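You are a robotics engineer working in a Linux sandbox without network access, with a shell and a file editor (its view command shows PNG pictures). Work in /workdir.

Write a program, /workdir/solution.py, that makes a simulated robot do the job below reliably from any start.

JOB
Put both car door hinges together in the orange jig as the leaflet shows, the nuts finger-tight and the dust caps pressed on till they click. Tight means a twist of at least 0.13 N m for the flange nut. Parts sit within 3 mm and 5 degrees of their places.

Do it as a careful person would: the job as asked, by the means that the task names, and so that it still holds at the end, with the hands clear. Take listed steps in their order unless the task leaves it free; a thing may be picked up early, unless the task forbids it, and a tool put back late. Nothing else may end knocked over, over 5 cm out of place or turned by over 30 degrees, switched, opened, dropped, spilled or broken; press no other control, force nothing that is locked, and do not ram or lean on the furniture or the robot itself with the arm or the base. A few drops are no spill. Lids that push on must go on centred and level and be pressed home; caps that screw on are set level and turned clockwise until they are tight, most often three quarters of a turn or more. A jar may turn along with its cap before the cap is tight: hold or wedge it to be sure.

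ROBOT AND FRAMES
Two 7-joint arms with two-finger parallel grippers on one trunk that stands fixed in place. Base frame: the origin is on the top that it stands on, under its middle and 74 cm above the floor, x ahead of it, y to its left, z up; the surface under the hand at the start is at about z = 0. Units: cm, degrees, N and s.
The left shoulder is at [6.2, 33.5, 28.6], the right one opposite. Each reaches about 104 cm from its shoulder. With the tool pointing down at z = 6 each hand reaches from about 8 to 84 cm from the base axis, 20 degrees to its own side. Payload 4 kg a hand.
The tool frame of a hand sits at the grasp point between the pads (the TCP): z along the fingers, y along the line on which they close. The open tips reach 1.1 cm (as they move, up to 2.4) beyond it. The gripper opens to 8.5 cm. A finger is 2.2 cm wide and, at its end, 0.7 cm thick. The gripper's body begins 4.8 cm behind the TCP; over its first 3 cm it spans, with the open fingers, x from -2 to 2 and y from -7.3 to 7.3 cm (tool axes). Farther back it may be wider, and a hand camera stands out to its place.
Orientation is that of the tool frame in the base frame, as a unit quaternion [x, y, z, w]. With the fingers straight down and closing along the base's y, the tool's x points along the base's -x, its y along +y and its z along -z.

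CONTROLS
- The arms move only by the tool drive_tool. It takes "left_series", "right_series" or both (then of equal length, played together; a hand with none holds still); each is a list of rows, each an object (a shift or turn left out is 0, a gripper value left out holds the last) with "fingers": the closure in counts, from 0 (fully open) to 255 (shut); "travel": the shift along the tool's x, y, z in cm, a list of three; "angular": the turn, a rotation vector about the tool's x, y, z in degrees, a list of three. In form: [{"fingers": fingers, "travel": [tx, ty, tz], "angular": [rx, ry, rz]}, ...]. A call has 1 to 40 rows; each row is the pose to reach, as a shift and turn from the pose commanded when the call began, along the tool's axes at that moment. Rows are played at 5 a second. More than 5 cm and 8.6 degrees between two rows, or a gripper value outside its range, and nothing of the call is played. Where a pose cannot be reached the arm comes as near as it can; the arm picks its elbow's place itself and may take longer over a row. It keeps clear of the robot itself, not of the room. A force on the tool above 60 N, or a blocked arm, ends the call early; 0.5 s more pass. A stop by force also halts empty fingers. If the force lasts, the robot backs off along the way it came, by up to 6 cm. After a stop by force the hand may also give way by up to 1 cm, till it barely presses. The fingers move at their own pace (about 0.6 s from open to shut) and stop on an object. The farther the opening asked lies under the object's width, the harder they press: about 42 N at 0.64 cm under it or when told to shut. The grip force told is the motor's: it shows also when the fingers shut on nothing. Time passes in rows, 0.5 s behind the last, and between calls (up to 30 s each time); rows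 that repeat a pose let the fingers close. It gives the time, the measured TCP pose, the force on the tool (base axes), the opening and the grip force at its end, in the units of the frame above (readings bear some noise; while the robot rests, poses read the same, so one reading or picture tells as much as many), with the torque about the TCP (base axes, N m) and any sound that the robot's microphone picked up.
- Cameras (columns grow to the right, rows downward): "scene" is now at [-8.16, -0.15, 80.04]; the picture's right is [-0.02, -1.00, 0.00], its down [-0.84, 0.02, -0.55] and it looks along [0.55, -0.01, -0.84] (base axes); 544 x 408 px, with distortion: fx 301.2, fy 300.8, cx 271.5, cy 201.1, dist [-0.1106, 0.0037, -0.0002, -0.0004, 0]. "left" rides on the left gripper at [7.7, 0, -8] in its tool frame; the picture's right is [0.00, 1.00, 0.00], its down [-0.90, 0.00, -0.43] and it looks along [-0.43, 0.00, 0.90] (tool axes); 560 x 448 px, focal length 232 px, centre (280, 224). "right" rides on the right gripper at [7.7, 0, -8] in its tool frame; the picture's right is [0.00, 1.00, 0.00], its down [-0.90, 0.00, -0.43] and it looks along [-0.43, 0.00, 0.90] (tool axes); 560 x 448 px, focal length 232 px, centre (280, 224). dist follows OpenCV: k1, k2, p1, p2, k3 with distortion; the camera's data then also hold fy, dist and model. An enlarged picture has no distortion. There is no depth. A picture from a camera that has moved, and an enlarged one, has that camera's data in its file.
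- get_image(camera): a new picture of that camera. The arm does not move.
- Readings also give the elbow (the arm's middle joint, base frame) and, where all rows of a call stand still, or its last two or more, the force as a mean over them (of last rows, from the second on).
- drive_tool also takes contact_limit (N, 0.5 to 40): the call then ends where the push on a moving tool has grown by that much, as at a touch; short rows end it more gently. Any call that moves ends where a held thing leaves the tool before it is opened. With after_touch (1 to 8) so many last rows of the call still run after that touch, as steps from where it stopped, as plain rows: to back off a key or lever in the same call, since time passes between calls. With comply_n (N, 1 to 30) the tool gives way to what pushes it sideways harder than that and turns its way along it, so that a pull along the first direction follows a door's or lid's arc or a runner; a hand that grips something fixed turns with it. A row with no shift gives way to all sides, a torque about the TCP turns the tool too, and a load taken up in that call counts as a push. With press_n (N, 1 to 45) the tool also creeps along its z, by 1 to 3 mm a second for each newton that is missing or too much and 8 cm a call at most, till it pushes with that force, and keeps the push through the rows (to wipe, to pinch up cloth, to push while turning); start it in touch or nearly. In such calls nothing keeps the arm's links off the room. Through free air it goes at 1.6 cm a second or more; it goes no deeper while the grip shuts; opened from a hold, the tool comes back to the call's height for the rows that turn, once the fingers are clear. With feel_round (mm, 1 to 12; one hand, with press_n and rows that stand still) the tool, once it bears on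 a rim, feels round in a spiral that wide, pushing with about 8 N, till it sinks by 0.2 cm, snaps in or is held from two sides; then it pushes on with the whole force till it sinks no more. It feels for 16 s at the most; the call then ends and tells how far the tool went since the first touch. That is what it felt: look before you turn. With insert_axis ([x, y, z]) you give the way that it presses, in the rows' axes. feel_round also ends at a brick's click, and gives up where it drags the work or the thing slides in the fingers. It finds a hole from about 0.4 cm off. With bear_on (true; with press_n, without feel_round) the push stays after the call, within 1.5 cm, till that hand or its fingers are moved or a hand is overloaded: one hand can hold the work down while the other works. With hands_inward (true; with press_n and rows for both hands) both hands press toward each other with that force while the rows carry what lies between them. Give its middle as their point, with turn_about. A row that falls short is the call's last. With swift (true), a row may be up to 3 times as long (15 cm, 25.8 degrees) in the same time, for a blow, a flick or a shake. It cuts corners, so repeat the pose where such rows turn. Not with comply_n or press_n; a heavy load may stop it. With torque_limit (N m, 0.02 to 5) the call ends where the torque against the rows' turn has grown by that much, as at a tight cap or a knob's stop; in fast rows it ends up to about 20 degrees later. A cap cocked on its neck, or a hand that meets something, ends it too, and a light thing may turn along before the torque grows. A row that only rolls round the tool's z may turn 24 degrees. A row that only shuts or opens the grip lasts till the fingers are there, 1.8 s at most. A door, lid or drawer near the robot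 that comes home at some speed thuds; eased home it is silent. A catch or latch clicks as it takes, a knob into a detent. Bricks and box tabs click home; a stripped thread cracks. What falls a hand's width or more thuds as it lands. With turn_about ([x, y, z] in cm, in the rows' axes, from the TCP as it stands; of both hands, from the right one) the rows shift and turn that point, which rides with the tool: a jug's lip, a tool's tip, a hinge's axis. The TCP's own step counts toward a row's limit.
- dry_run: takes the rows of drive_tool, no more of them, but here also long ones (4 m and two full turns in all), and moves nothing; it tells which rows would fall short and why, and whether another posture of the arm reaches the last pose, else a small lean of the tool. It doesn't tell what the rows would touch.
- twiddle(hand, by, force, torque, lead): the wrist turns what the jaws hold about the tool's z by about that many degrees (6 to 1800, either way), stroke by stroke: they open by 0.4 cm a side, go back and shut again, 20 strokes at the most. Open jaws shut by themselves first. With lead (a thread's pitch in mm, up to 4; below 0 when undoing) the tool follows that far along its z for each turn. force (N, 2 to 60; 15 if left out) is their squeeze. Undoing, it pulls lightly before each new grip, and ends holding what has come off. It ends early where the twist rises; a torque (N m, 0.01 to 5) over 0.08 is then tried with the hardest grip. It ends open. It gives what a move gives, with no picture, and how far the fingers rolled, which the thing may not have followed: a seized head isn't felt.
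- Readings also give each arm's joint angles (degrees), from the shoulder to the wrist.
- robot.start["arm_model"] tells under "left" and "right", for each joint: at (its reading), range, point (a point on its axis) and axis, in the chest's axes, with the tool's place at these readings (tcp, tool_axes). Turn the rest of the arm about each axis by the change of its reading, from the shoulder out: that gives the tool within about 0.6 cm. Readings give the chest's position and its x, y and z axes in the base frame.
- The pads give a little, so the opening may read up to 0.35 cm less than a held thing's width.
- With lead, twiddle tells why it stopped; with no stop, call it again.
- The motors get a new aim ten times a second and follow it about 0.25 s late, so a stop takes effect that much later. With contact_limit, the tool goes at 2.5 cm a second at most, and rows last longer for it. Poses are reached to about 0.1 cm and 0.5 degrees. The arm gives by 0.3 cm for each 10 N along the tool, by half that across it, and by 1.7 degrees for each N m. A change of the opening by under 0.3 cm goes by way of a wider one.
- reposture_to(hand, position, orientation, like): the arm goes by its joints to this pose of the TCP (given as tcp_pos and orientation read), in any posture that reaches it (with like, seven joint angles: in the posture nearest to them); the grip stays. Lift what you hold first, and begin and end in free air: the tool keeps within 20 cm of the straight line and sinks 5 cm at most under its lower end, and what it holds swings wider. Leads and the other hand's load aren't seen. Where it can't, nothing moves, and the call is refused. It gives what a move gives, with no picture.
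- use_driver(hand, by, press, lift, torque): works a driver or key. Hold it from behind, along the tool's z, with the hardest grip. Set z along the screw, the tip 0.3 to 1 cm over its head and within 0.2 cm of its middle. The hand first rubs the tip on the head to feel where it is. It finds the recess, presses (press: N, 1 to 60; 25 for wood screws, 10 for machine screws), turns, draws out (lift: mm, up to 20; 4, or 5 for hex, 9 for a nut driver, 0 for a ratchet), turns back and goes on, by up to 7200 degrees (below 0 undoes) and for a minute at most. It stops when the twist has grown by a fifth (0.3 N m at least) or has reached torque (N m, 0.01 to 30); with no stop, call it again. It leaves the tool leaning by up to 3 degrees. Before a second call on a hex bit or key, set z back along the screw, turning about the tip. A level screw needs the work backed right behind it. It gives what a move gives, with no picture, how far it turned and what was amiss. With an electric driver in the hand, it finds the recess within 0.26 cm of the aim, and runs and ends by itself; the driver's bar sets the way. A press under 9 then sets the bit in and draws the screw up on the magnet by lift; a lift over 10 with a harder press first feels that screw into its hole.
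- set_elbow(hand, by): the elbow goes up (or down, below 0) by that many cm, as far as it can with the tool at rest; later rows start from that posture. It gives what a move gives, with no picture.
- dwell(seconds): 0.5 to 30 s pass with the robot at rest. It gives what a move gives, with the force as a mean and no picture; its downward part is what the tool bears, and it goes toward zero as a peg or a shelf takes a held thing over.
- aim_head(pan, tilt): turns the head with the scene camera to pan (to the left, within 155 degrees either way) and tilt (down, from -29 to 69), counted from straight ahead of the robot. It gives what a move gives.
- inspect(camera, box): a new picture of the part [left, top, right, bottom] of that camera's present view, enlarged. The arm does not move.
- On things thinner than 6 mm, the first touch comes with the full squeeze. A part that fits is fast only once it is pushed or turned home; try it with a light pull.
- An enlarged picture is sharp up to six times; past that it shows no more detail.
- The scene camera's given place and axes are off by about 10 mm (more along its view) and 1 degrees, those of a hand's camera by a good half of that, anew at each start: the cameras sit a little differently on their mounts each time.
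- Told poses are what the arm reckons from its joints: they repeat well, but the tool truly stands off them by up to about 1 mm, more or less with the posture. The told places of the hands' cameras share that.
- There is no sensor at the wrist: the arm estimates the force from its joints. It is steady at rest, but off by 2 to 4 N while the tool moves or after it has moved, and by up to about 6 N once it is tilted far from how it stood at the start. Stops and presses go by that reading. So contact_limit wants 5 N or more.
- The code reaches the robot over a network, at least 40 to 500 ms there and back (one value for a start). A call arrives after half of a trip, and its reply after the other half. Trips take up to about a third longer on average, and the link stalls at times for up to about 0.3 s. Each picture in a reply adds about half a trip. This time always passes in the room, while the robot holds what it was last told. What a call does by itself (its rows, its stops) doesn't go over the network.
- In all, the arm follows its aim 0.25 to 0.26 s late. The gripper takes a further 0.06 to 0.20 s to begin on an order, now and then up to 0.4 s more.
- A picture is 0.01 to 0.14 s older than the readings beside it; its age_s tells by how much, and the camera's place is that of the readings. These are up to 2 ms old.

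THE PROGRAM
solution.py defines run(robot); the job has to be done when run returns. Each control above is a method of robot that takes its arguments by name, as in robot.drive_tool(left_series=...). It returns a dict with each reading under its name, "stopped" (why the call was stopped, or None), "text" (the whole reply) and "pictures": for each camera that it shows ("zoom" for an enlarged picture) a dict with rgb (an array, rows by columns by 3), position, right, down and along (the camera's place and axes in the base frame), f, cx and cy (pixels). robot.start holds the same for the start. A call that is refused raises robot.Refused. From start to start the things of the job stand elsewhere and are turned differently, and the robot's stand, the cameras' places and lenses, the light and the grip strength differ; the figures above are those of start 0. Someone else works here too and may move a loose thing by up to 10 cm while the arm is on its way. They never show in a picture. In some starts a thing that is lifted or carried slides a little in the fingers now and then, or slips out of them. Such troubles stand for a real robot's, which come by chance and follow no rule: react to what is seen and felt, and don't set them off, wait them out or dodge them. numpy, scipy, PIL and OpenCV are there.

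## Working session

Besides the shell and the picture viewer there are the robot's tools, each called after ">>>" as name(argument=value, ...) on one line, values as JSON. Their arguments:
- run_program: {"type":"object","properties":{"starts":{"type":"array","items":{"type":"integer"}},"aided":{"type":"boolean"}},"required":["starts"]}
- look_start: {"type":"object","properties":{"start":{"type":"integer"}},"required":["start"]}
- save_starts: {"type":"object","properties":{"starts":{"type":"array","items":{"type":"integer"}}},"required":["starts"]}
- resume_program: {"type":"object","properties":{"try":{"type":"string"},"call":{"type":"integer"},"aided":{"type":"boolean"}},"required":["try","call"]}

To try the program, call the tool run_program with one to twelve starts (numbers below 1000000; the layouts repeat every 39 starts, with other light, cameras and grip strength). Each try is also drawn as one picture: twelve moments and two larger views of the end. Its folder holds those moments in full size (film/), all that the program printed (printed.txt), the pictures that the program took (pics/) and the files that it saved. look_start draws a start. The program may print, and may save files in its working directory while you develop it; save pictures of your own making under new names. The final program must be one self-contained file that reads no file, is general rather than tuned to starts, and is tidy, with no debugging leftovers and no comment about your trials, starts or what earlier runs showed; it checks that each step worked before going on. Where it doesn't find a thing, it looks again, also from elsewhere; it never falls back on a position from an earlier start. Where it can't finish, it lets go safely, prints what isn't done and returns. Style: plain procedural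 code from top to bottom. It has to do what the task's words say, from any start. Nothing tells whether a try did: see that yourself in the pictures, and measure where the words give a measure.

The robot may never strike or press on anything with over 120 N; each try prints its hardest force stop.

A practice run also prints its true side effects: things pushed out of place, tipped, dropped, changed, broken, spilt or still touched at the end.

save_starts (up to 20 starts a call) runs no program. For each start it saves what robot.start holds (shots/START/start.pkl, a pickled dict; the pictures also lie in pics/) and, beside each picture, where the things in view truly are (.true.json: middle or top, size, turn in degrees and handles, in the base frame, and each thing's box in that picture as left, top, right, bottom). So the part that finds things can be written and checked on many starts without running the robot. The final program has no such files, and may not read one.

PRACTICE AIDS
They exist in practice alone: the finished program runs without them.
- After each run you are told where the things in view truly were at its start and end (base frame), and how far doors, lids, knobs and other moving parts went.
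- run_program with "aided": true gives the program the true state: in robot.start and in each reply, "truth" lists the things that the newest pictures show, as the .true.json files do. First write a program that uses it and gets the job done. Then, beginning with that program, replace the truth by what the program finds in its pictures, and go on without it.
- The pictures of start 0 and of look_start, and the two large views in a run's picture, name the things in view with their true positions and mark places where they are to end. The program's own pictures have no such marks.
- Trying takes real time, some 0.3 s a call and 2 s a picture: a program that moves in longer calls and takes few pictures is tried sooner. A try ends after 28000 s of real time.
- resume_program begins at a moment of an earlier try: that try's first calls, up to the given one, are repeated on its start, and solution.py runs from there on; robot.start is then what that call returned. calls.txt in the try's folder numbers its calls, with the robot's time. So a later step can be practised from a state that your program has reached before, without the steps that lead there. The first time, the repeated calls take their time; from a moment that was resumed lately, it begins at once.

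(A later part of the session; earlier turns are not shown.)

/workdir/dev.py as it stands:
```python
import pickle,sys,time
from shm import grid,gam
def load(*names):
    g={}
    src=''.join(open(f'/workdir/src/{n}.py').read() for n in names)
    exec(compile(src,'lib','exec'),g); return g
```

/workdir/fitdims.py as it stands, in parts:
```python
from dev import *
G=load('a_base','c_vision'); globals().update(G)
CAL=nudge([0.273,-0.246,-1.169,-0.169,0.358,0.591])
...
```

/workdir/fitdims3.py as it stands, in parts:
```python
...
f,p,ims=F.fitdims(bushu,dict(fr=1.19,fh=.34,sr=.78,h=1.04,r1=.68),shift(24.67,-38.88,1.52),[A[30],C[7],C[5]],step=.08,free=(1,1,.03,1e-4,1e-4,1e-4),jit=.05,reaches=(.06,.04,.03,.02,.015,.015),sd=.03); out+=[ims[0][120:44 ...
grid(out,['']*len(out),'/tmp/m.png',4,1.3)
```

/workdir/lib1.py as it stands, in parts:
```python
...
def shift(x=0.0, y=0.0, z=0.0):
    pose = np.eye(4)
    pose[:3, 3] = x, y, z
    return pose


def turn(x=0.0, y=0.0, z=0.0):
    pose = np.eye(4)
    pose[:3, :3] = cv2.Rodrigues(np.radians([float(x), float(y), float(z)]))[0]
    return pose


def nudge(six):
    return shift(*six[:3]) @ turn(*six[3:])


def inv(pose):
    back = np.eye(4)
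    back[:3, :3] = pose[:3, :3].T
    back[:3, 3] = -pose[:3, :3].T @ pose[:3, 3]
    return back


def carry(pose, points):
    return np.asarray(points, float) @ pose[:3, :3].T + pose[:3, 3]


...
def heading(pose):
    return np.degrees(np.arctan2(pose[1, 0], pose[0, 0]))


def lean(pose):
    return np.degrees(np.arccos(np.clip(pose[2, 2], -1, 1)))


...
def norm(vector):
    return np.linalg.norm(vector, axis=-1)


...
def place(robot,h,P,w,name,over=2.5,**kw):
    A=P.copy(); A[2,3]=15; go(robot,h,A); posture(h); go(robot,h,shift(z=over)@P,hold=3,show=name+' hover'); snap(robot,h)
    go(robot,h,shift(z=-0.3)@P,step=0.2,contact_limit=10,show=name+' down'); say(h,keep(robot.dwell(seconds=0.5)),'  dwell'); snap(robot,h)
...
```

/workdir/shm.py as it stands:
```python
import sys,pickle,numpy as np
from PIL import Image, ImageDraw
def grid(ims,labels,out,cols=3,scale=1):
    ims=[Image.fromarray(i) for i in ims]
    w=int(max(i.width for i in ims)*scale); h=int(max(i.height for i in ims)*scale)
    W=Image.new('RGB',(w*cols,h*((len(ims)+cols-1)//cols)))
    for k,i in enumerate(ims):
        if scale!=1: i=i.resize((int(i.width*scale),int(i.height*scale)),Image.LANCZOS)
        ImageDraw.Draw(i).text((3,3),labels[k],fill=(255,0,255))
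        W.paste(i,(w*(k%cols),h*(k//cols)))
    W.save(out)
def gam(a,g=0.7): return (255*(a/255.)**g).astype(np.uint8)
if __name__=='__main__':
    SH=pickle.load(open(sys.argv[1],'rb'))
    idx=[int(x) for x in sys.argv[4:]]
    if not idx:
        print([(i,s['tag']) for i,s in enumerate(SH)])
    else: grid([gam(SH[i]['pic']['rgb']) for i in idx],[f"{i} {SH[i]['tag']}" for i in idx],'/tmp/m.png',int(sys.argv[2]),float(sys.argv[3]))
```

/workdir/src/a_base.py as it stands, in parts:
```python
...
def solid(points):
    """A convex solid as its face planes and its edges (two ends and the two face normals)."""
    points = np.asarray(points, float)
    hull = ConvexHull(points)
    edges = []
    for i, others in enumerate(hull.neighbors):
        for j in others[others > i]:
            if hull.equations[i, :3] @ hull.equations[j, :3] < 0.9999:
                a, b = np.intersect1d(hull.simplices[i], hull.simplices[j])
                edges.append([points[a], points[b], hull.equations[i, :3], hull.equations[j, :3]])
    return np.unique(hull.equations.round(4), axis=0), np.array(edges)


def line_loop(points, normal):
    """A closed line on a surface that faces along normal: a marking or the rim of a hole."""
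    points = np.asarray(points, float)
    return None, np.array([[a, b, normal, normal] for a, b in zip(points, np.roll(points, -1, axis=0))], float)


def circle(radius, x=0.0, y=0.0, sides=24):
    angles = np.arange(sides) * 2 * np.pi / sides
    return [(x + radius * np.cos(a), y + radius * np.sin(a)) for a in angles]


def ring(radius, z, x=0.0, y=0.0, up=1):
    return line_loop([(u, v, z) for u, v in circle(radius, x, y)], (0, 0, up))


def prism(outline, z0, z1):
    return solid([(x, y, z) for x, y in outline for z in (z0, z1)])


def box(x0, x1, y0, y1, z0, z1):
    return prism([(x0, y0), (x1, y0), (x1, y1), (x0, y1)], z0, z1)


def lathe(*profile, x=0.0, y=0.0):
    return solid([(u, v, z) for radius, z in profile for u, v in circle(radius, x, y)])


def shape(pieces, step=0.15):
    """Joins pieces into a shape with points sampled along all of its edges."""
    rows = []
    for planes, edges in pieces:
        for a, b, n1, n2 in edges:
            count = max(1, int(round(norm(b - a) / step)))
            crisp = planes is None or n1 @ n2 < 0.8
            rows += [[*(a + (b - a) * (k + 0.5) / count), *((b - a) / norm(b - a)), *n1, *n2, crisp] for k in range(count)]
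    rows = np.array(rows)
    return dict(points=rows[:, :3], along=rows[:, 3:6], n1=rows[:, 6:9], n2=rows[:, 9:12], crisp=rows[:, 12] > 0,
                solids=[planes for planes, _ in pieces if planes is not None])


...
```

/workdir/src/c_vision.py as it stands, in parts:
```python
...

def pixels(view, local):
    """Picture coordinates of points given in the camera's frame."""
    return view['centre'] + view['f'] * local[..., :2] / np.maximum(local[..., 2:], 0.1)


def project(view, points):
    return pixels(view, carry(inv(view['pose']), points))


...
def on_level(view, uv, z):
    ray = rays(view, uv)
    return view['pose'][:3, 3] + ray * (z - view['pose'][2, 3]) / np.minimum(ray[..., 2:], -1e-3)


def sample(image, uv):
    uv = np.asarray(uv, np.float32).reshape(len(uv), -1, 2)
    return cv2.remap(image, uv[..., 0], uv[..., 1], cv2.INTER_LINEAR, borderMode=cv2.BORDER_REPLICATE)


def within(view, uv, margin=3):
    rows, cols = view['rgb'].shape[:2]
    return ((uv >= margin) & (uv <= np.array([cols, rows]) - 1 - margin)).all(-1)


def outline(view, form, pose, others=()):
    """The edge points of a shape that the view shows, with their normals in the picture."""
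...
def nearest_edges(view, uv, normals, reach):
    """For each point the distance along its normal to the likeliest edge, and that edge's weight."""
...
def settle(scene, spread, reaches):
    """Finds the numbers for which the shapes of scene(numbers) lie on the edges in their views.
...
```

View /tmp/s0.png

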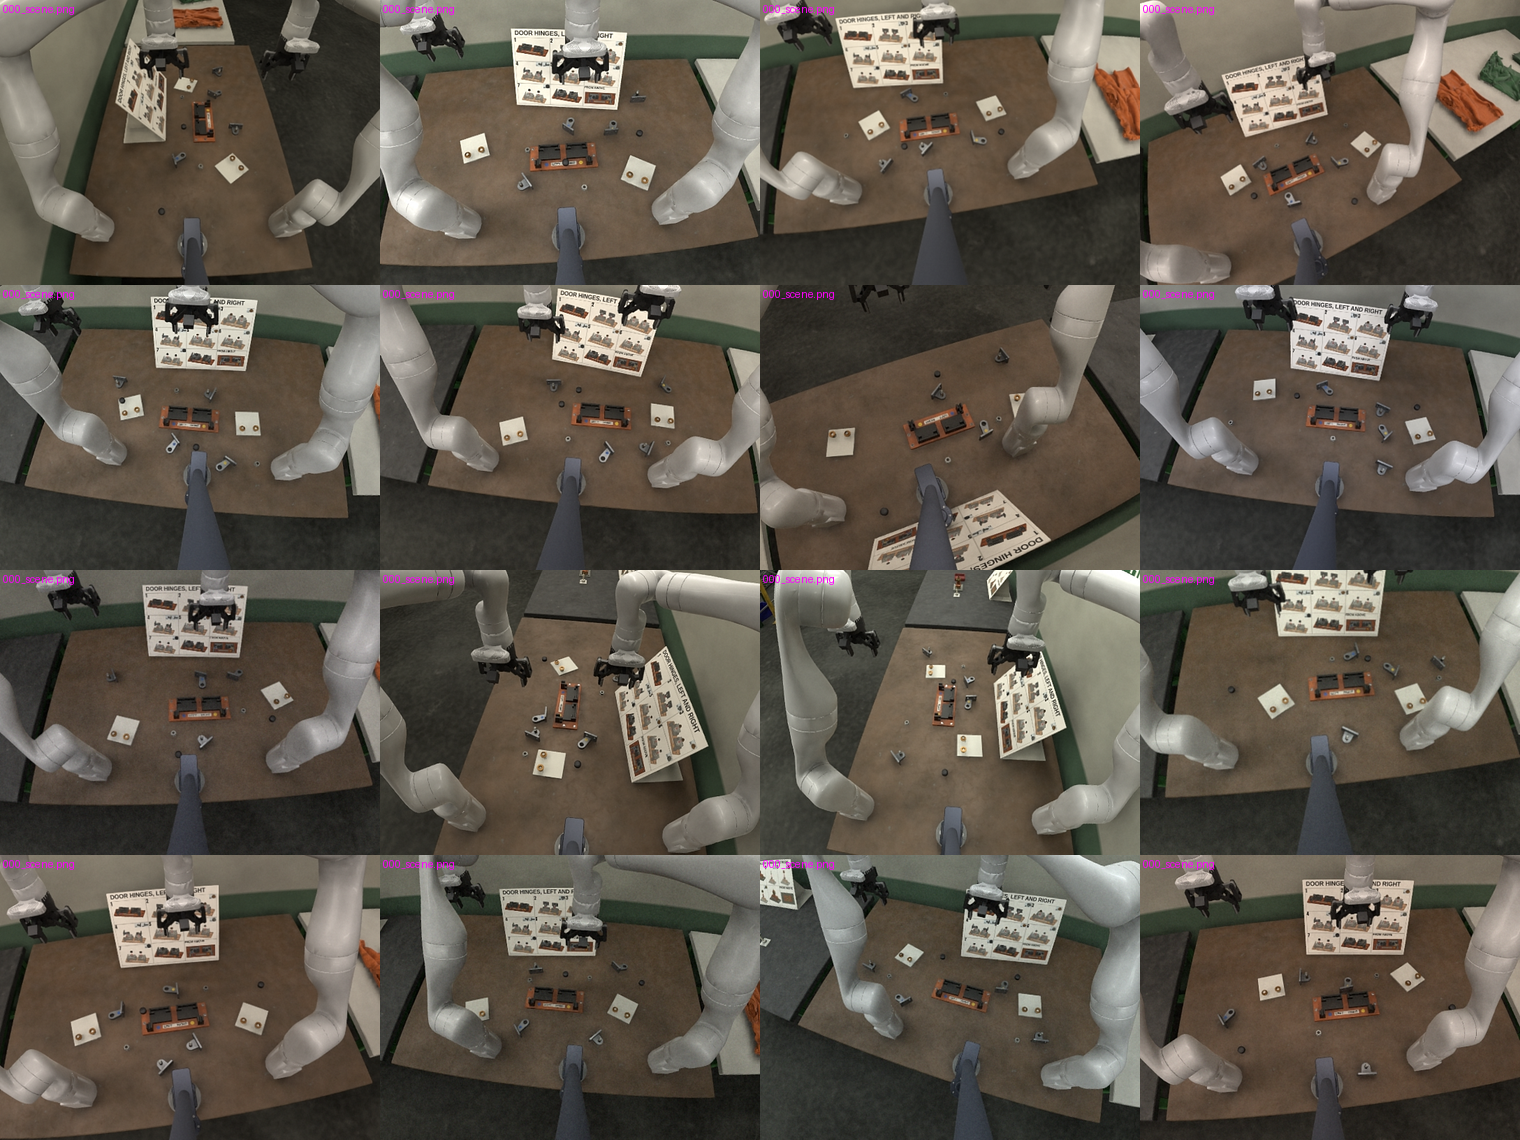

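```bash
cd /workdir && cat > /tmp/kin.py <<'E'
from dev import *
globals().update(load('a_base'))
for s in (0,1,6,9,20):
  S=pickle.load(open(f'shots/{s}/start.pkl','rb'))
  for h in('left','right'):
    m=S['arm_model'][h]; P=np.array(m['point']); A=np.array(m['axis']); q=np.array(m['at'])
    T=np.eye(4); out=[]
    for p,a,x in zip(P,A,q):
        out.append((carry(T,p),T[:3,:3]@a))
        T=T@shift(*p)@turn(*(-a*x))@shift(*-p)
    E=np.eye(4); E[:3,:3]=np.array(m['tool_axes']).T; E[:3,3]=m['tcp']
    print(s,h,S['chest position'],S['head pan, tilt'],S[h+'_tcp_pos'],S[h+'_joint angles'])
    if s<2:
        for p,a in out: print('   ',p.round(2),a.round(2))
    print((T@E).round(2)[:3].tolist(), (inv(np.block([[Rotation.from_quat(S[h+'_orientation']).as_matrix(),np.array(S[h+'_tcp_pos'])[:,None]],[np.zeros((1,3)),1]]))@np.r_[S['pictures'][h]['position'],1]).round(2),S['pictures'][h]['f'])
E
PYTHONPATH=. python3 /tmp/kin.py; grep -n "leaflet" -r shots/6/pics/*.true.json | head -c 300; python3 - <<'E'
import json,glob
for s in range(39):
    for f in sorted(glob.glob(f'/workdir/shots/{s}/pics/*.true.json')):
        L=[t for t in json.load(open(f))['things'] if t['name']=='leaflet']
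        if L: print(s,L[0]['centre'],L[0]['size'],L[0]['yaw'],end=' | '); break
E
```

```text
0 [64.6, 21.0, 13.3] [42.0, 19.3, 26.5] 2.0 | 1 [60.6, -3.9, 13.3] [42.0, 19.3, 26.5] -98.0 | 2 [61.8, 11.1, 13.3] [42.0, 19.3, 26.5] -95.0 | 3 [63.6, -12.4, 13.3] [42.0, 19.3, 26.5] -97.0 | 4 [58.8, 2.6, 13.3] [42.0, 19.3, 26.5] -87.0 | 5 [62.7, -8.0, 13.3] [42.0, 19.3, 26.5] -98.0 | 7 [60.7, 2.0, 13.3] [42.0, 19.3, 26.5] -94.0 | 8 [65.0, -4.9, 13.3] [42.0, 19.3, 26.5] -94.0 | 9 [45.2, -25.8, 13.3] [42.0, 19.3, 26.5] -173.0 | 10 [50.3, -27.4, 13.3] [42.0, 19.3, 26.5] -179.0 | 11 [62.3, -8.5, 13.3] [42.0, 19.3, 26.5] -95.0 | 12 [63.7, -1.4, 13.3] [42.0, 19.3, 26.5] -93.0 | 13 [61.3, 15.2, 13.3] [42.0, 19.3, 26.5] -85.0 | 14 [62.0, -2.8, 13.3] [42.0, 19.3, 26.5] -79.0 | 15 [61.9, -18.8, 13.3] [42.0, 19.3, 26.5] -97.0 | 16 [63.5, -4.6, 13.3] [42.0, 19.3, 26.5] -96.0 | 17 [61.1, 1.9, 13.3] [42.0, 19.3, 26.5] -94.0 | 18 [62.7, 4.5, 13.3] [42.0, 19.3, 26.5] -87.0 | 19 [61.5, 11.3, 13.3] [42.0, 19.3, 26.5] -85.0 | 20 [63.4, -9.6, 13.3] [42.0, 19.3, 26.5] -94.0 | 21 [55.6, 7.6, 13.3] [42.0, 19.3, 26.5] -88.0 | 22 [62.3, -8.0, 13.3] [42.0, 19.3, 26.5] -95.0 | 23 [62.0, -10.3, 13.3] [42.0, 19.3, 26.5] -91.0 | 24 [61.0, 4.9, 13.3] [42.0, 19.3, 26.5] -87.0 | 25 [60.2, 7.1, 13.3] [42.0, 19.3, 26.5] -83.0 | 26 [52.9, -21.3, 13.3] [42.0, 19.3, 26.5] -81.0 | 27 [56.1, -6.4, 13.3] [42.0, 19.3, 26.5] -97.0 | 28 [58.2, 10.9, 13.3] [42.0, 19.3, 26.5] -90.0 | 29 [51.9, -11.7, 13.3] [42.0, 19.3, 26.5] -88.0 | 30 [62.5, -4.4, 13.3] [42.0, 19.3, 26.5] -97.0 | 31 [64.6, -2.1, 13.3] [42.0, 19.3, 26.5] -85.0 | 32 [61.0, -5.2, 13.3] [42.0, 19.3, 26.5] -82.0 | 33 [61.3, -0.5, 13.3] [42.0, 19.3, 26.5] -92.0 | 34 [61.4, 25.2, 13.3] [42.0, 19.3, 26.5] 3.0 | 35 [60.4, 10.1, 13.3] [42.0, 19.3, 26.5] -83.0 | 36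 [56.5, 1.9, 13.3] [42.0, 19.3, 26.5] -98.0 | 37 [54.8, 7.8, 13.3] [42.0, 19.3, 26.5] -89.0 | 38 [59.7, -8.9, 13.3] [42.0, 19.3, 26.5] -87.0 | Traceback (most recent call last):
  File "/tmp/kin.py", line 2, in <module>
    globals().update(load('a_base'))
                     ~~~~^^^^^^^^^^
  File "/workdir/dev.py", line 6, in load
    exec(compile(src,'lib','exec'),g); return g
    ~~~~^^^^^^^^^^^^^^^^^^^^^^^^^^^^^
  File "lib", line 1, in <module>
ModuleNotFoundError: No module named 'cv2'
```

```bash
cd /workdir && python3 - <<'E'
import re
s=open('src/a_base.py').read()
s=s.replace('''    """A convex solid as its face planes and its edges (two ends and the two face normals)."""''','''    """A convex solid as its face planes and its edges (two ends and the two face normals)."""''')
s=s.replace('''                solids=[planes for planes, _ in pieces if planes is not None])
''','''                solids=[planes for planes, _ in pieces if planes is not None],
                corners=[np.unique(edges[:, :2].reshape(-1, 3), axis=0) for planes, edges in pieces if planes is not None])
''')
open('src/a_base.py','w').write(s)
E
cat > src/b_forms.py <<'E'


# ---------------------------------------------------------------- the things of the job

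def body_leaf():
    """Origin: the foot of the pin. The plate stands on the +y side."""
    plate = solid([(s * x, y, z) for s in (-1, 1) for y in (2.18, 2.76)
                   for x, z in ((3.0, 0), (3.16, 0.16), (3.16, 3.48), (3.0, 3.64))])
    lug = prism([p for p in circle(1.44) if p[1] < 0.01] + [(-1.67, 2.18), (1.67, 2.18)], 0, 1.05)
    holes = [line_loop([(x + u, y, 2.445 + v) for u, v in circle(0.44)], (0, facing, 0))
             for x in (-2.09, 2.09) for y, facing in ((2.18, -1), (2.76, 1))]
    return shape([plate, lug, lathe((0.59, 1.05), (0.59, 3.2)), lathe((0.49, 3.2), (0.49, 4.31), (0.4, 4.43)), *holes])


def door_leaf(side):
    """Origin: the foot of the bore. The plate stands on the given side in x."""
    plate = solid([(side * x, y, z) for x in (3.77, 4.37) for y, z in
                   ((-4.39, 0), (-4.55, 0.16), (-4.55, 3.88), (-4.39, 4.04), (0.61, 0), (0.77, 0.16), (0.77, 3.88), (0.61, 4.04))])
    arm = prism(circle(1.446) + [(side * 3.77, -2.38), (side * 3.77, -0.255)], 0, 1.47)
    holes = [line_loop([(side * x, y + u, 2.5 + v) for u, v in circle(0.45)], (side * facing, 0, 0))
             for y in (-3.52, -0.23) for x, facing in ((3.77, -1), (4.37, 1))]
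    return shape([plate, arm, ring(0.896, 1.47), ring(0.896, 0, up=-1), ring(0.55, 1.49, side * 2.576, -0.794), *holes])


def jig_plate():
    """Origin: on the table between the two dots. x runs from LEFT to RIGHT, y toward the nests."""
    label = line_loop([(-4.577, -0.652, 1.06), (4.577, -0.652, 1.06), (4.577, 0.652, 1.06), (-4.577, 0.652, 1.06)], (0, 0, 1))
    pieces = [box(-12.05, 12.05, -1.93, 7.715, 0, 1.02), label]
    blocks = ((1.01, 8.92, 1.6, 6.925, 1.02, 2.216), (1.045, 1.58, 4.83, 6.89, 2.216, 3.52), (8.24, 8.89, 4.83, 6.89, 2.216, 3.52),
              (1.78, 2.886, 4.83, 5.34, 2.216, 3.52), (7.05, 8.16, 4.83, 5.34, 2.216, 3.52), (1.78, 8.16, 6.39, 6.89, 2.216, 3.52),
              (7.98, 10.13, -1.27, 1.49, 1.02, 2.21), (8.0, 8.506, -1.2, 0.5, 2.21, 4.6), (9.585, 10.08, -1.2, 0.5, 2.21, 4.6),
              (8.71, 9.39, -1.2, 1.49, 2.21, 3.58))
    for side in (-1, 1):
        pieces += [box(side * x0, side * x1, *rest) for x0, x1, *rest in blocks]
        pieces += [ring(0.7, 1.06, side * 6.157)] + [lathe((0.6, 1.02), (0.6, 1.11), (0.42, 1.5), x=side * 11.145, y=y) for y in (2.384, 6.564)]
    return shape(pieces, 0.25)


def gripper(gap):
    """The open gripper in its tool frame, as boxes."""
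    tip, inner = fingertip(gap), gap / 2
    pieces = [box(2.8, 9.0, -1.9, 1.9, -12, -7.2), box(-3.9, 3.9, -4.3, 4.3, -15, -7.5)]
    for s in (-1, 1):
        pieces += [box(-1.1, 1.1, s * inner, s * (inner + 0.7), tip - 3.8, tip),
                   box(-1.1, 1.1, s * (inner + 0.7), s * (inner + 1.35), tip - 3.8, tip - 0.7),
                   solid([(x, s * y, z) for x in (-1.9, 1.9) for y, z in
                          ((inner + 0.4, tip - 3.3), (inner + 1.5, tip - 3.0), (inner + 3.6, tip - 4.7), (7.3, -7), (7.3, -9), (0.5, -9))])]
    return pieces


def fingertip(gap):
    """How far the fingertips reach beyond the TCP at this opening."""
    return np.sqrt(32.66 - (gap / 2 - 0.58) ** 2) - 3.315


PEGS = ((-2.72, -2.67), (2.72, -2.67))
FORMS = dict(
    body=body_leaf(), blue=door_leaf(-1), yellow=door_leaf(1), jig=jig_plate(),
    bush=shape([lathe((1.19, 0), (1.19, 0.35)), lathe((0.79, 0.35), (0.79, 1.03)), ring(0.68, 1.03), ring(0.68, 0, up=-1)], 0.1),
    nut=shape([lathe((1.02, 0), (1.02, 0.17)), prism(circle(0.98, sides=6), 0.17, 1.03), ring(0.526, 1.03), ring(0.526, 0, up=-1)], 0.1),
    cap=shape([lathe((1.245, 0), (1.245, 1.31), (0.93, 1.59), (0.3, 1.65)), ring(1.03, 0, up=-1)], 0.1),
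    board=shape([box(-4.95, 4.95, -5.07, 5.25, 0, 0.77)] +
                [lathe((r, z0), (r, z1), x=x, y=y) for x, y in PEGS for r, z0, z1 in ((0.85, 0.77, 1.55), (0.55, 1.55, 2.1))], 0.3),
    leaflet=shape([solid([(x, y, z) for x in (-21, 21) for y, z in ((-9.3, 0), (-9.1, 0), (5.3, 26.5), (5.5, 26.4))]),
                   box(-21, 21, -9.1, 9.7, 0, 0.2)], 0.8),
    post=shape([lathe((4.9, 0), (4.9, 9)), box(-9.5, 8.3, -2.5, 2.5, 9, 12.3),
                solid([(u, v, z) for x, z in ((-6, 12), (-10, 72)) for u, v in circle(3, x, sides=8)])], 2),
    base=shape([lathe((5.0, 0), (5.0, 22), (6.5, 24), (6.5, 34))], 2))
E
cat > col.py <<'E'
from dev import *
globals().update(load('a_base','b_forms','c_vision'))
ims=[]
for s,c in ((1,'scene'),(4,'scene'),(13,'scene'),(4,'left'),(13,'right'),(21,'left')):
    S=pickle.load(open(f'shots/{s}/start.pkl','rb')); rgb=S['pictures'][c]['rgb']
    sm=cv2.GaussianBlur(rgb.astype(np.float32),(0,0),0.8)+4
    L=np.log(sm); a=L[...,0]-L[...,2]; b=L[...,1]-(L[...,0]+L[...,2])/2
    m=np.median(a[150:330,150:400]); mb=np.median(b[150:330,150:400]); print(s,c,m,mb,np.median(sm[150:330,150:400].reshape(-1,3),0))
    ims+=[gam(rgb),np.clip(128+(a-m)*220,0,255).astype(np.uint8)[...,None].repeat(3,2),np.clip(128+(b-mb)*600,0,255).astype(np.uint8)[...,None].repeat(3,2)]
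grid(ims[:9],['']*9,'/tmp/m.png',3,0.95); grid(ims[9:],['']*9,'/tmp/m2.png',3,0.95)
E
python3 col.py
```

```text
1 scene 0.35331345 0.0195148 [112.30092   95.77182   78.313095]
4 scene 0.332345 0.018300533 [97.07659  83.07963  69.649155]
13 scene 0.35990882 0.030724049 [80.34407  69.234116 56.099483]
4 left 0.3800676 0.01595521 [102.421265  85.33607   69.015   ]
13 right 0.4201827 0.017837048 [93.87152  76.36214  61.481094]
21 left 0.299165 0.024119377 [93.93664 81.15878 68.11991]
```

View /tmp/m.png

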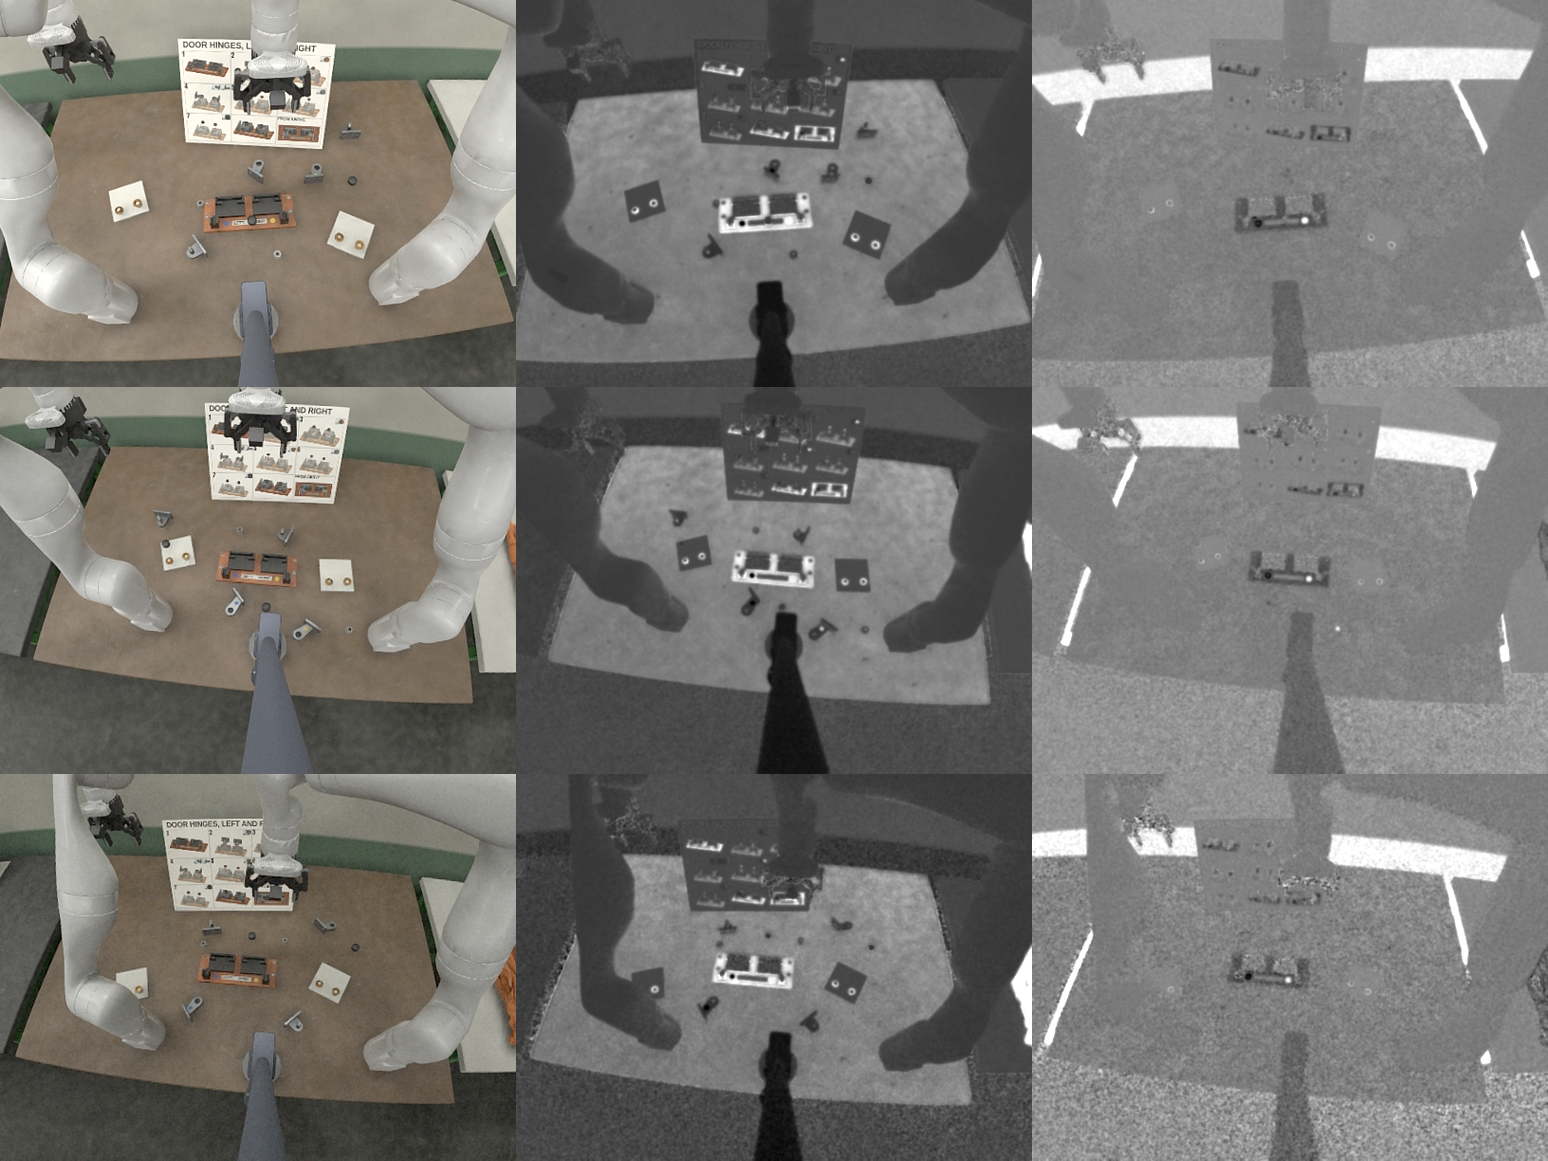

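View /tmp/m2.png

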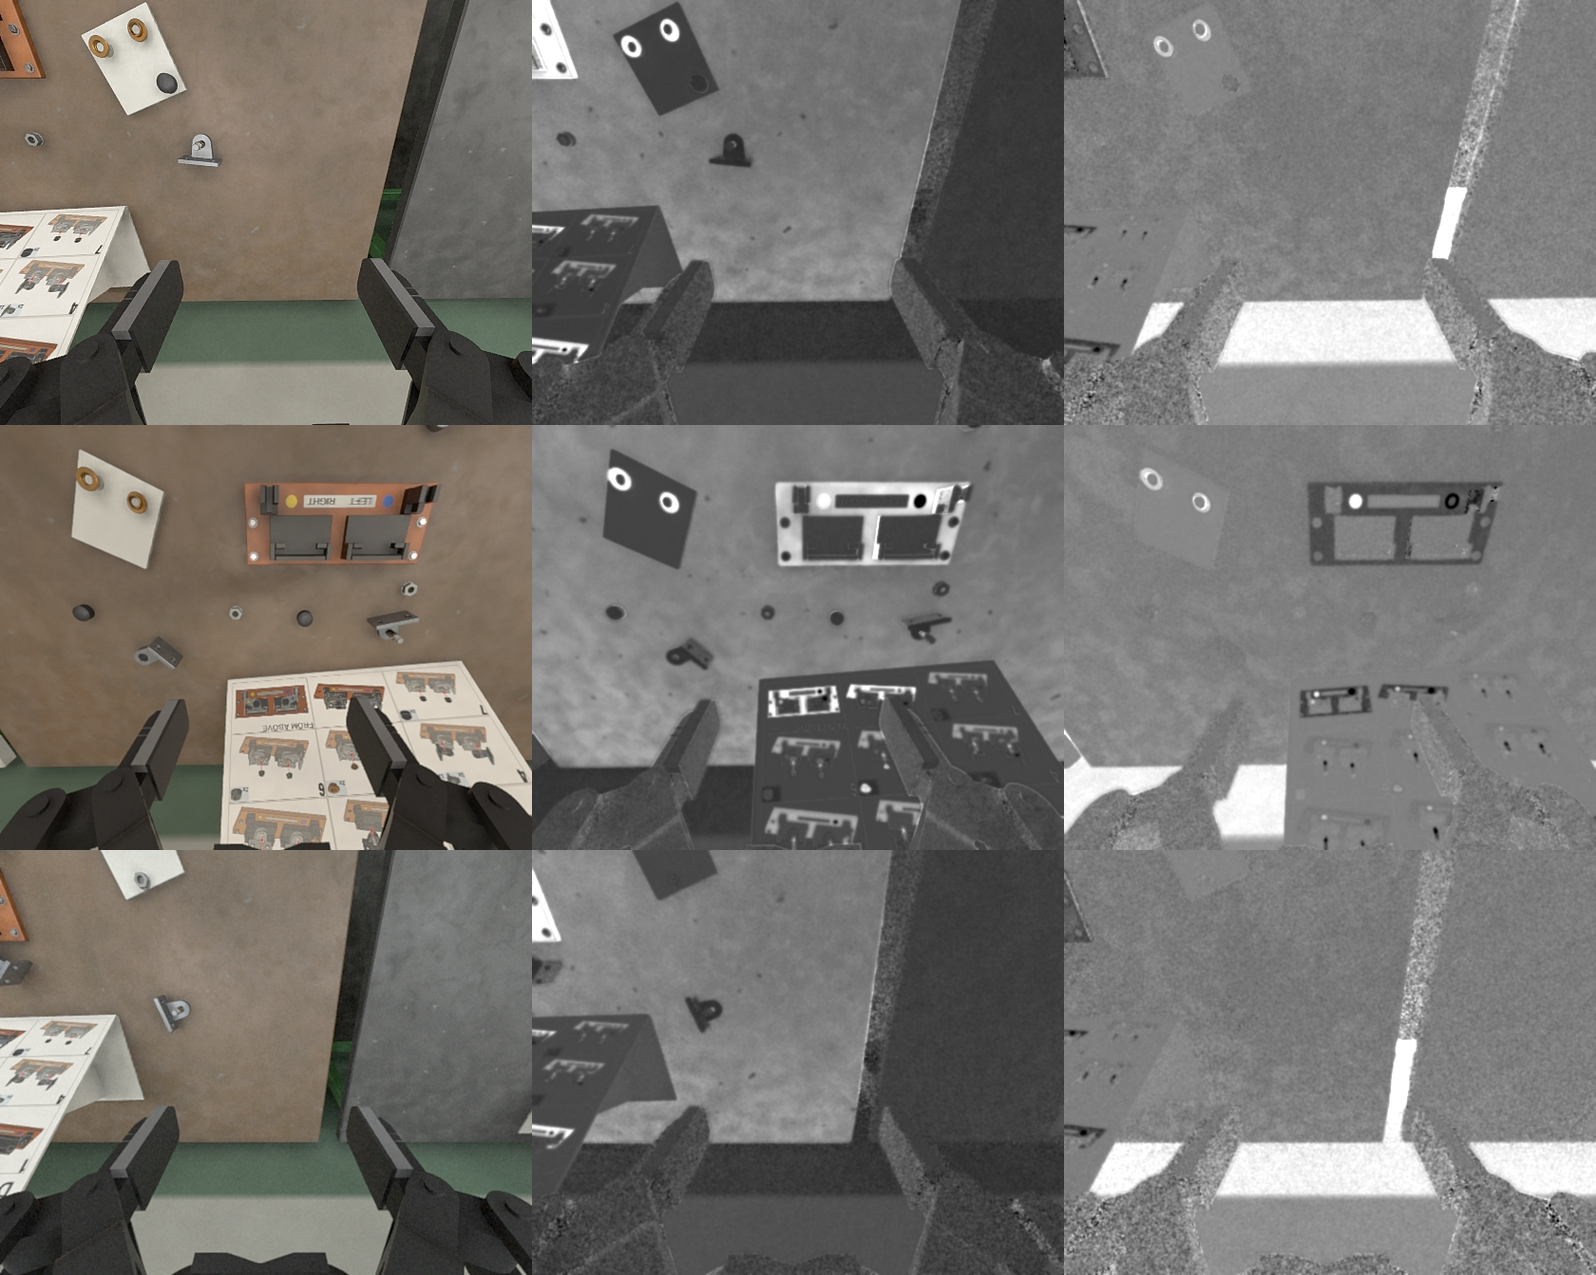

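```bash
cd /workdir && python3 - <<'E'
s=open('src/c_vision.py').read()
s=s.replace('''def pixels(view, local):''','''def view_of(picture):
    """A picture without distortion, with its camera's pose and a map of how much redder than blue it is."""
    rgb = np.ascontiguousarray(picture['rgb'])
    if 'dist' in picture:
        lens, plain = (np.array([[picture['f'], 0, picture['cx']], [0, fy, picture['cy']], [0, 0, 1]]) for fy in (picture['fy'], picture['f']))
        rgb = cv2.undistort(rgb, lens, np.asarray(picture['dist'], float), None, plain)
    pose = shift(*picture['position'])
    pose[:3, :3] = Rotation.from_matrix(np.array([picture['right'], picture['down'], picture['along']]).T).as_matrix()
    smooth = cv2.GaussianBlur(rgb.astype(np.float32), (0, 0), 0.8)
    return dict(rgb=rgb, smooth=smooth, warmth=np.log((smooth[..., 0] + 4) / (smooth[..., 2] + 4)), pose=pose,
                f=picture['f'], centre=np.array([picture['cx'], picture['cy']]) - 0.5, covers=[])


def pixels(view, local):''',1)
s+='''

def refit(views, form, pose, spread, reaches, others=()):
    """The pose moved onto the edges in the views; spread is the doubt in its six numbers, along the base's axes."""
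    def moved(six):
        return shift(*pose[:3, 3]) @ nudge(six) @ shift(*-pose[:3, 3]) @ pose
    return moved(settle(lambda six: [(view, form, moved(six), others) for view in views], np.add(spread, 1e-4), reaches))


def support(view, form, pose, others=()):
    """The share of the shape's visible edges that the view confirms, and how many edge points that rests on."""
    points, normals = outline(view, form, pose, others)
    if len(points) < 10:
        return 0.0, 0
    miss, merit = nearest_edges(view, project(view, carry(pose, points)), normals, 1.5)
    return np.mean(merit * np.exp(-0.5 * (miss / max(1.0, 0.04 / grain(view, pose))) ** 2)), len(points)


def grain(view, pose):
    """The size of a pixel (cm) at a place."""
    return max(1.0, carry(inv(view['pose']), pose[:3, 3])[2]) / view['f']


def edge_maps(view, scale):
    """For eight directions, where the shrunken picture has an edge across that direction."""
    small = cv2.resize(view['smooth'], None, fx=scale, fy=scale, interpolation=cv2.INTER_AREA)
    level = 8 * (norm(cv2.blur(small, (3, 3))) + 25)[..., None]
    gx, gy = (cv2.Sobel(small, cv2.CV_32F, dx, 1 - dx) / level for dx in (1, 0))
    xx, xy, yy = (gx * gx).sum(2), (gx * gy).sum(2), (gy * gy).sum(2)
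    maps = []
    for angle in np.arange(8) * np.pi / 8:
        c, s = np.cos(angle), np.sin(angle)
        power = c * c * xx + 2 * c * s * xy + s * s * yy
        maps.append(cv2.GaussianBlur((power / (power + 8 * (xx + yy - power) + 0.05 ** 2)).astype(np.float32), (0, 0), 0.7))
    return np.array(maps)


def hunt(view, form, poses, reach, fineness):
    """Slides the shape in each pose over the picture, by up to reach cm; gives (score, pose), best first."""
    scale = min(1.0, 2 ** (np.round(2 * np.log2(grain(view, poses[0]) / fineness)) / 2))
    if ('maps', scale) not in view:
        view['maps', scale] = edge_maps(view, scale)
    far = int(reach * scale / grain(view, poses[0])) + 1
    windows = np.lib.stride_tricks.sliding_window_view(
        np.pad(view['maps', scale], ((0, 0), (far, far + 1), (far, far + 1))), (2 * far + 1, 2 * far + 1), (1, 2))
    results = []
    for pose in poses:
        points, normals = outline({**view, 'covers': []}, form, pose)
        if len(points) < 10:
            continue
        u, v = np.round((project(view, carry(pose, points)) + 0.5) * scale - 0.5).astype(int).T
        scores = windows[np.round(np.arctan2(normals[:, 1], normals[:, 0]) * 8 / np.pi).astype(int) % 8, v, u].mean(0)
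        step = (np.array(np.unravel_index(scores.argmax(), scores.shape))[::-1] - far) / scale
        middle = carry(pose, points.mean(0))
        results.append((scores.max(), shift(*on_level(view, project(view, middle) + step, middle[2]) - middle) @ pose))
    return sorted(results, key=lambda result: -result[0])
'''
open('src/c_vision.py','w').write(s)
E
cat > src/d_find.py <<'E'


# ---------------------------------------------------------------- finding the jig and the leaflet

def table_tone(view):
    """The warmth and brightness of the table, which fills most of the picture just ahead of the robot."""
    uv = project(view, np.stack(np.meshgrid(np.arange(10.0, 55), np.arange(-30.0, 30), 0), -1).reshape(-1, 3))
    uv = uv[within(view, uv)]
    return np.median(sample(view['warmth'], uv)), np.median(sample(view['smooth'], uv).mean(-1))


def find_jig(view, warmth):
    """The pose of the jig, or None: an orange patch of its size whose edges fit."""
    orange = cv2.morphologyEx((view['warmth'] > warmth + 0.25).astype(np.uint8), cv2.MORPH_CLOSE, np.ones((3, 3)))
    best = 0.3, None
    for contour in cv2.findContours(orange, cv2.RETR_EXTERNAL, cv2.CHAIN_APPROX_NONE)[0]:
        centre, sides, angle = cv2.minAreaRect(on_level(view, contour[:, 0], 1.0)[:, :2].astype(np.float32))
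        if 19 < max(sides) < 29 and 7 < min(sides) < 14:
            angle += 90 * (sides[0] < sides[1])
            poses = [shift(*centre, z) @ turn(z=angle + half + more) @ shift(y=-2.9)
                     for half in (0, 180) for more in (-3, 0, 3) for z in (-1.5, -0.5, 0.5, 1.5)]
            pose = refit([view], FORMS['jig'], hunt(view, FORMS['jig'], poses, 2.5, 0.25)[0][1], (1, 1, 1, 1, 1, 3), (0.3, 0.2, 0.15, 0.1, 0.07, 0.05))
            best = max(best, (support(view, FORMS['jig'], pose)[0], pose), key=lambda pair: pair[0])
    return best[1]


def find_leaflet(view, jig):
    """The pose of the leaflet, or None: a bright face behind the jig, darker all round."""
    face = shift(y=-9.3) @ turn(x=61.1)
    rim = np.array([(x, 0, 0, 1) for x in np.arange(-20, 21)] + [(21 * s, y, -s, 0) for s in (-1, 1) for y in np.arange(1, 22)], float)
    inner, outer = (carry(face, np.c_[rim[:, :2] + away * rim[:, 2:], np.zeros(len(rim))]) for away in (0.7, -0.9))
    light = np.log(ndimage.maximum_filter(view['smooth'].min(2), 2) + 10)
    places = carry(jig, np.stack(np.meshgrid(np.arange(-25, 25, 0.8), np.arange(18, 48, 0.8), 0), -1).reshape(-1, 3)) * [1, 1, 0]
    best = 0.25, None
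    for angle in heading(jig) + np.arange(-24, 25, 2):
        inside, outside = (project(view, places[:, None] + carry(turn(z=angle), points)) for points in (inner, outer))
        scores = (np.clip(sample(light, inside) - sample(light, outside), -0.3, 0.8) * within(view, outside)).mean(1)
        best = max(best, (scores.max(), shift(*places[scores.argmax()]) @ turn(z=angle)), key=lambda pair: pair[0])
    return best[1]
E
cat > t_jig.py <<'E'
from dev import *
import json,glob
globals().update(load('a_base','b_forms','c_vision','d_find'))
def draw(view,items,g=0.7):
    im=gam(view['rgb'],g).copy()
    for form,pose in items:
        pts,n=outline(view,form,pose)
        for u,v in project(view,carry(pose,pts)): cv2.circle(im,(int(u*16),int(v*16)),8,(0,255,0),-1,cv2.LINE_AA,4)
    return im
out={}; ims=[]
for s in range(39):
    S=pickle.load(open(f'shots/{s}/start.pkl','rb')); v=view_of(S['pictures']['scene']); t=time.time()
    tone=table_tone(v); j=find_jig(v,tone[0])
    if j is None: print(s,'no jig'); continue
    flat=shift(*on_level(v,project(v,j[:3,3]),0))@turn(z=heading(j))
    l=find_leaflet(v,flat)
    L=[t for f in glob.glob(f'shots/{s}/pics/*.true.json') for t in json.load(open(f))['things'] if t['name']=='leaflet']
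    print(s,np.round(tone,2),j[:3,3].round(1),flat[:2,3].round(1),round(heading(j),1),round(lean(j),1),'sup %.2f'%support(v,FORMS['jig'],j)[0],'| leaf',None if l is None else (l[:2,3].round(1),round(heading(l))),L and (L[0]['centre'][:2],L[0]['yaw']),'%.1fs'%(time.time()-t))
    out[s]=flat
    if s in(0,3,6,9,11,13): ims.append(draw(v,[(FORMS['jig'],j)]+([] if l is None else [(FORMS['leaflet'],l)])))
pickle.dump(out,open('jigs.pkl','wb')); grid(ims,['']*6,'/tmp/m.png',3,1)
E
python3 t_jig.py
```

```text
0 [ 0.45 70.9 ] [ 55.5 -10.8  -0.9] [ 54.8 -10.7] -0.2 0.7 sup 0.53 | leaf (array([63.5, 19.3]), 2) ([64.6, 21.0], 2.0) 1.6s
1 [ 0.36 93.11] [24.8 -0.2 -0. ] [24.8 -0.2] -89.2 0.3 sup 0.54 | leaf (array([59.7, -3.5]), -97) ([60.6, -3.9], -98.0) 1.5s
2 [ 0.43 81.01] [26.3  0.9  1.4] [26.9  1. ] -91.1 0.3 sup 0.50 | leaf (array([63.6, 11.6]), -95) ([61.8, 11.1], -95.0) 1.4s
3 [ 0.45 80.6 ] [25.3 -4.4  0.5] [25.6 -4.4] -89.6 0.1 sup 0.50 | leaf (array([ 63.6, -11.9]), -98) ([63.6, -12.4], -97.0) 1.5s
4 [ 0.36 77.9 ] [20.8  4.6  0.5] [21.   4.7] -88.2 0.2 sup 0.55 | leaf (array([59. ,  2.8]), -86) ([58.8, 2.6], -87.0) 1.5s
5 [ 0.42 78.24] [24.2 -8.7  0.4] [24.3 -8.7] -89.7 0.3 sup 0.56 | leaf (array([60.7, -5.9]), -98) ([62.7, -8.0], -98.0) 1.5s
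6 [ 0.43 74.84] [ 25.7 -10.1   1. ] [ 26.2 -10.2] 90.8 0.6 sup 0.56 | leaf (array([-15.2,  -0.5]), 91) [] 1.5s
7 [ 0.3  80.08] [24.4  1.2  1.6] [25.1  1.2] -90.5 0.3 sup 0.54 | leaf (array([59.9,  2.7]), -94) ([60.7, 2.0], -94.0) 1.5s
8 [ 0.36 68.74] [25.4 -5.8  1. ] [25.8 -5.9] -90.0 0.2 sup 0.51 | leaf (array([65.4, -5.6]), -94) ([65.0, -4.9], -94.0) 1.5s
9 no jig
10 [ 0.34 97.1 ] [199.4   4.   -0.6] [197.9   4. ] 1.0 0.1 sup 0.49 | leaf None ([50.3, -27.4], -179.0) 1.3s
11 [ 0.37 81.89] [26.2 -9.2  1.2] [26.7 -9.3] -90.9 0.3 sup 0.53 | leaf (array([63.1, -8.1]), -97) ([62.3, -8.5], -95.0) 1.5s
12 [ 0.43 72.41] [24.2 -0.5 -0.4] [24.  -0.5] -89.5 0.1 sup 0.52 | leaf (array([61.2, -1.6]), -93) ([63.7, -1.4], -93.0) 1.5s
13 [ 0.37 64.33] [24.1 10.2  0.3] [24.2 10.3] -89.8 0.4 sup 0.56 | leaf (array([59.8, 15.4]), -86) ([61.3, 15.2], -85.0) 1.5s
14 [ 0.31 69.71] [25.4  8.2 -0.4] [25.2  8.1] -90.6 0.2 sup 0.54 | leaf (array([60.7, -4.8]), -79) ([62.0, -2.8], -79.0) 1.4s
15 [ 0.47 72.4 ] [ 26.4 -10.8  -1.9] [ 25.5 -10.6] -89.7 0.4 sup 0.56 | leaf (array([ 61.2, -19. ]), -96) ([61.9, -18.8], -97.0) 1.4s
16 [ 0.3  73.13] [ 26.3 -10.6   0. ] [ 26.3 -10.6] -90.5 0.2 sup 0.55 | leaf (array([64.4, -6. ]), -96) ([63.5, -4.6], -96.0) 1.4s
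17 [ 0.39 70.35] [23.7 -0.2  0.2] [23.8 -0.2] -89.5 0.2 sup 0.50 | leaf (array([58.6,  1.9]), -94) ([61.1, 1.9], -94.0) 1.5s
18 [ 0.39 75.64] [25.3  0.1  1.6] [26.   0.1] -88.9 0.1 sup 0.53 | leaf (array([63.1,  5.1]), -85) ([62.7, 4.5], -87.0) 1.4s
19 [ 0.39 83.23] [26.7 11.7  0.3] [26.9 11.7] -91.4 0.3 sup 0.52 | leaf (array([62.5, 11.9]), -87) ([61.5, 11.3], -85.0) 1.5s
20 [ 0.36 76.69] [ 26.  -10.2  -1.8] [ 25.3 -10. ] -90.5 0.2 sup 0.53 | leaf (array([ 61.7, -10.1]), -94) ([63.4, -9.6], -94.0) 1.5s
21 [ 0.33 71.18] [26.4  4.6  1.1] [26.9  4.7] -89.0 0.2 sup 0.50 | leaf (array([56.9,  7.8]), -87) ([55.6, 7.6], -88.0) 1.5s
22 [ 0.3  67.56] [25.4 -6.  -0.1] [25.3 -6. ] -89.8 0.3 sup 0.51 | leaf (array([61.7, -8.9]), -94) ([62.3, -8.0], -95.0) 1.5s
23 [ 0.42 60.33] [25.8 -5.5  2.5] [26.9 -5.7] -90.2 0.1 sup 0.54 | leaf (array([ 64.9, -10.4]), -92) ([62.0, -10.3], -91.0) 1.5s
24 [ 0.41 75.03] [26.4 -5.5 -0.6] [26.1 -5.5] -89.9 0.1 sup 0.55 | leaf (array([60.9,  4.4]), -88) ([61.0, 4.9], -87.0) 1.1s
25 [ 0.29 73.97] [24.8 -4.6 -1.5] [24.2 -4.5] -90.2 0.2 sup 0.50 | leaf (array([58.2,  7.5]), -84) ([60.2, 7.1], -83.0) 1.0s
26 [ 0.3  74.54] [18.3 -8.8 -2.1] [17.6 -8.6] -97.3 0.2 sup 0.33 | leaf (array([ 49.5, -20.6]), -81) ([52.9, -21.3], -81.0) 1.4s
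27 [ 0.43 72.63] [25.8  0.7 -0.8] [25.4  0.7] -90.8 0.2 sup 0.55 | leaf (array([55.4, -5.9]), -99) ([56.1, -6.4], -97.0) 1.1s
28 [ 0.37 84.41] [26.5 -0.4 -1. ] [26.  -0.3] -89.7 0.0 sup 0.50 | leaf (array([58.3, 10.4]), -90) ([58.2, 10.9], -90.0) 1.3s
29 [ 0.41 80.31] [26.5  0.  -1.8] [25.7  0. ] -90.7 0.2 sup 0.51 | leaf (array([ 51.6, -12.1]), -89) ([51.9, -11.7], -88.0) 1.5s
30 [ 0.4  57.67] [25.7 -1.5  1.1] [26.2 -1.5] -89.6 0.2 sup 0.51 | leaf (array([63.4, -5.8]), -96) ([62.5, -4.4], -97.0) 1.4s
31 [ 0.47 77.45] [24.3 -5.8  0.8] [24.6 -5.8] -90.2 0.2 sup 0.54 | leaf (array([63.4, -3.4]), -86) ([64.6, -2.1], -85.0) 1.4s
32 [ 0.47 62.35] [ 26.  -10.8   0.6] [ 26.2 -10.8] -90.1 0.3 sup 0.56 | leaf (array([61. , -5.9]), -82) ([61.0, -5.2], -82.0) 1.4s
33 [ 0.3  78.01] [24.2 -0.3 -0.1] [24.1 -0.3] -90.0 0.2 sup 0.54 | leaf (array([59.7, -0.9]), -92) ([61.3, -0.5], -92.0) 1.4s
34 [ 0.32 74.7 ] [ 57.1 -10.7   1.1] [ 58.  -10.8] -0.6 0.7 sup 0.49 | leaf (array([64.6, 23.9]), 1) ([61.4, 25.2], 3.0) 1.4s
35 [ 0.21 68.49] [24.4  5.5  1.3] [24.9  5.6] -89.7 0.3 sup 0.54 | leaf (array([59.7, 10.8]), -84) ([60.4, 10.1], -83.0) 1.4s
36 [ 0.25 70.99] [21.5  5.6 -1.5] [20.9  5.5] -90.1 0.1 sup 0.52 | leaf (array([56.5,  2.4]), -98) ([56.5, 1.9], -98.0) 1.4s
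37 [ 0.31 77.55] [19.7 -1.6 -0.9] [19.3 -1.5] -91.0 0.2 sup 0.54 | leaf (array([52.7,  5.3]), -91) ([54.8, 7.8], -89.0) 1.4s
38 no jig
```

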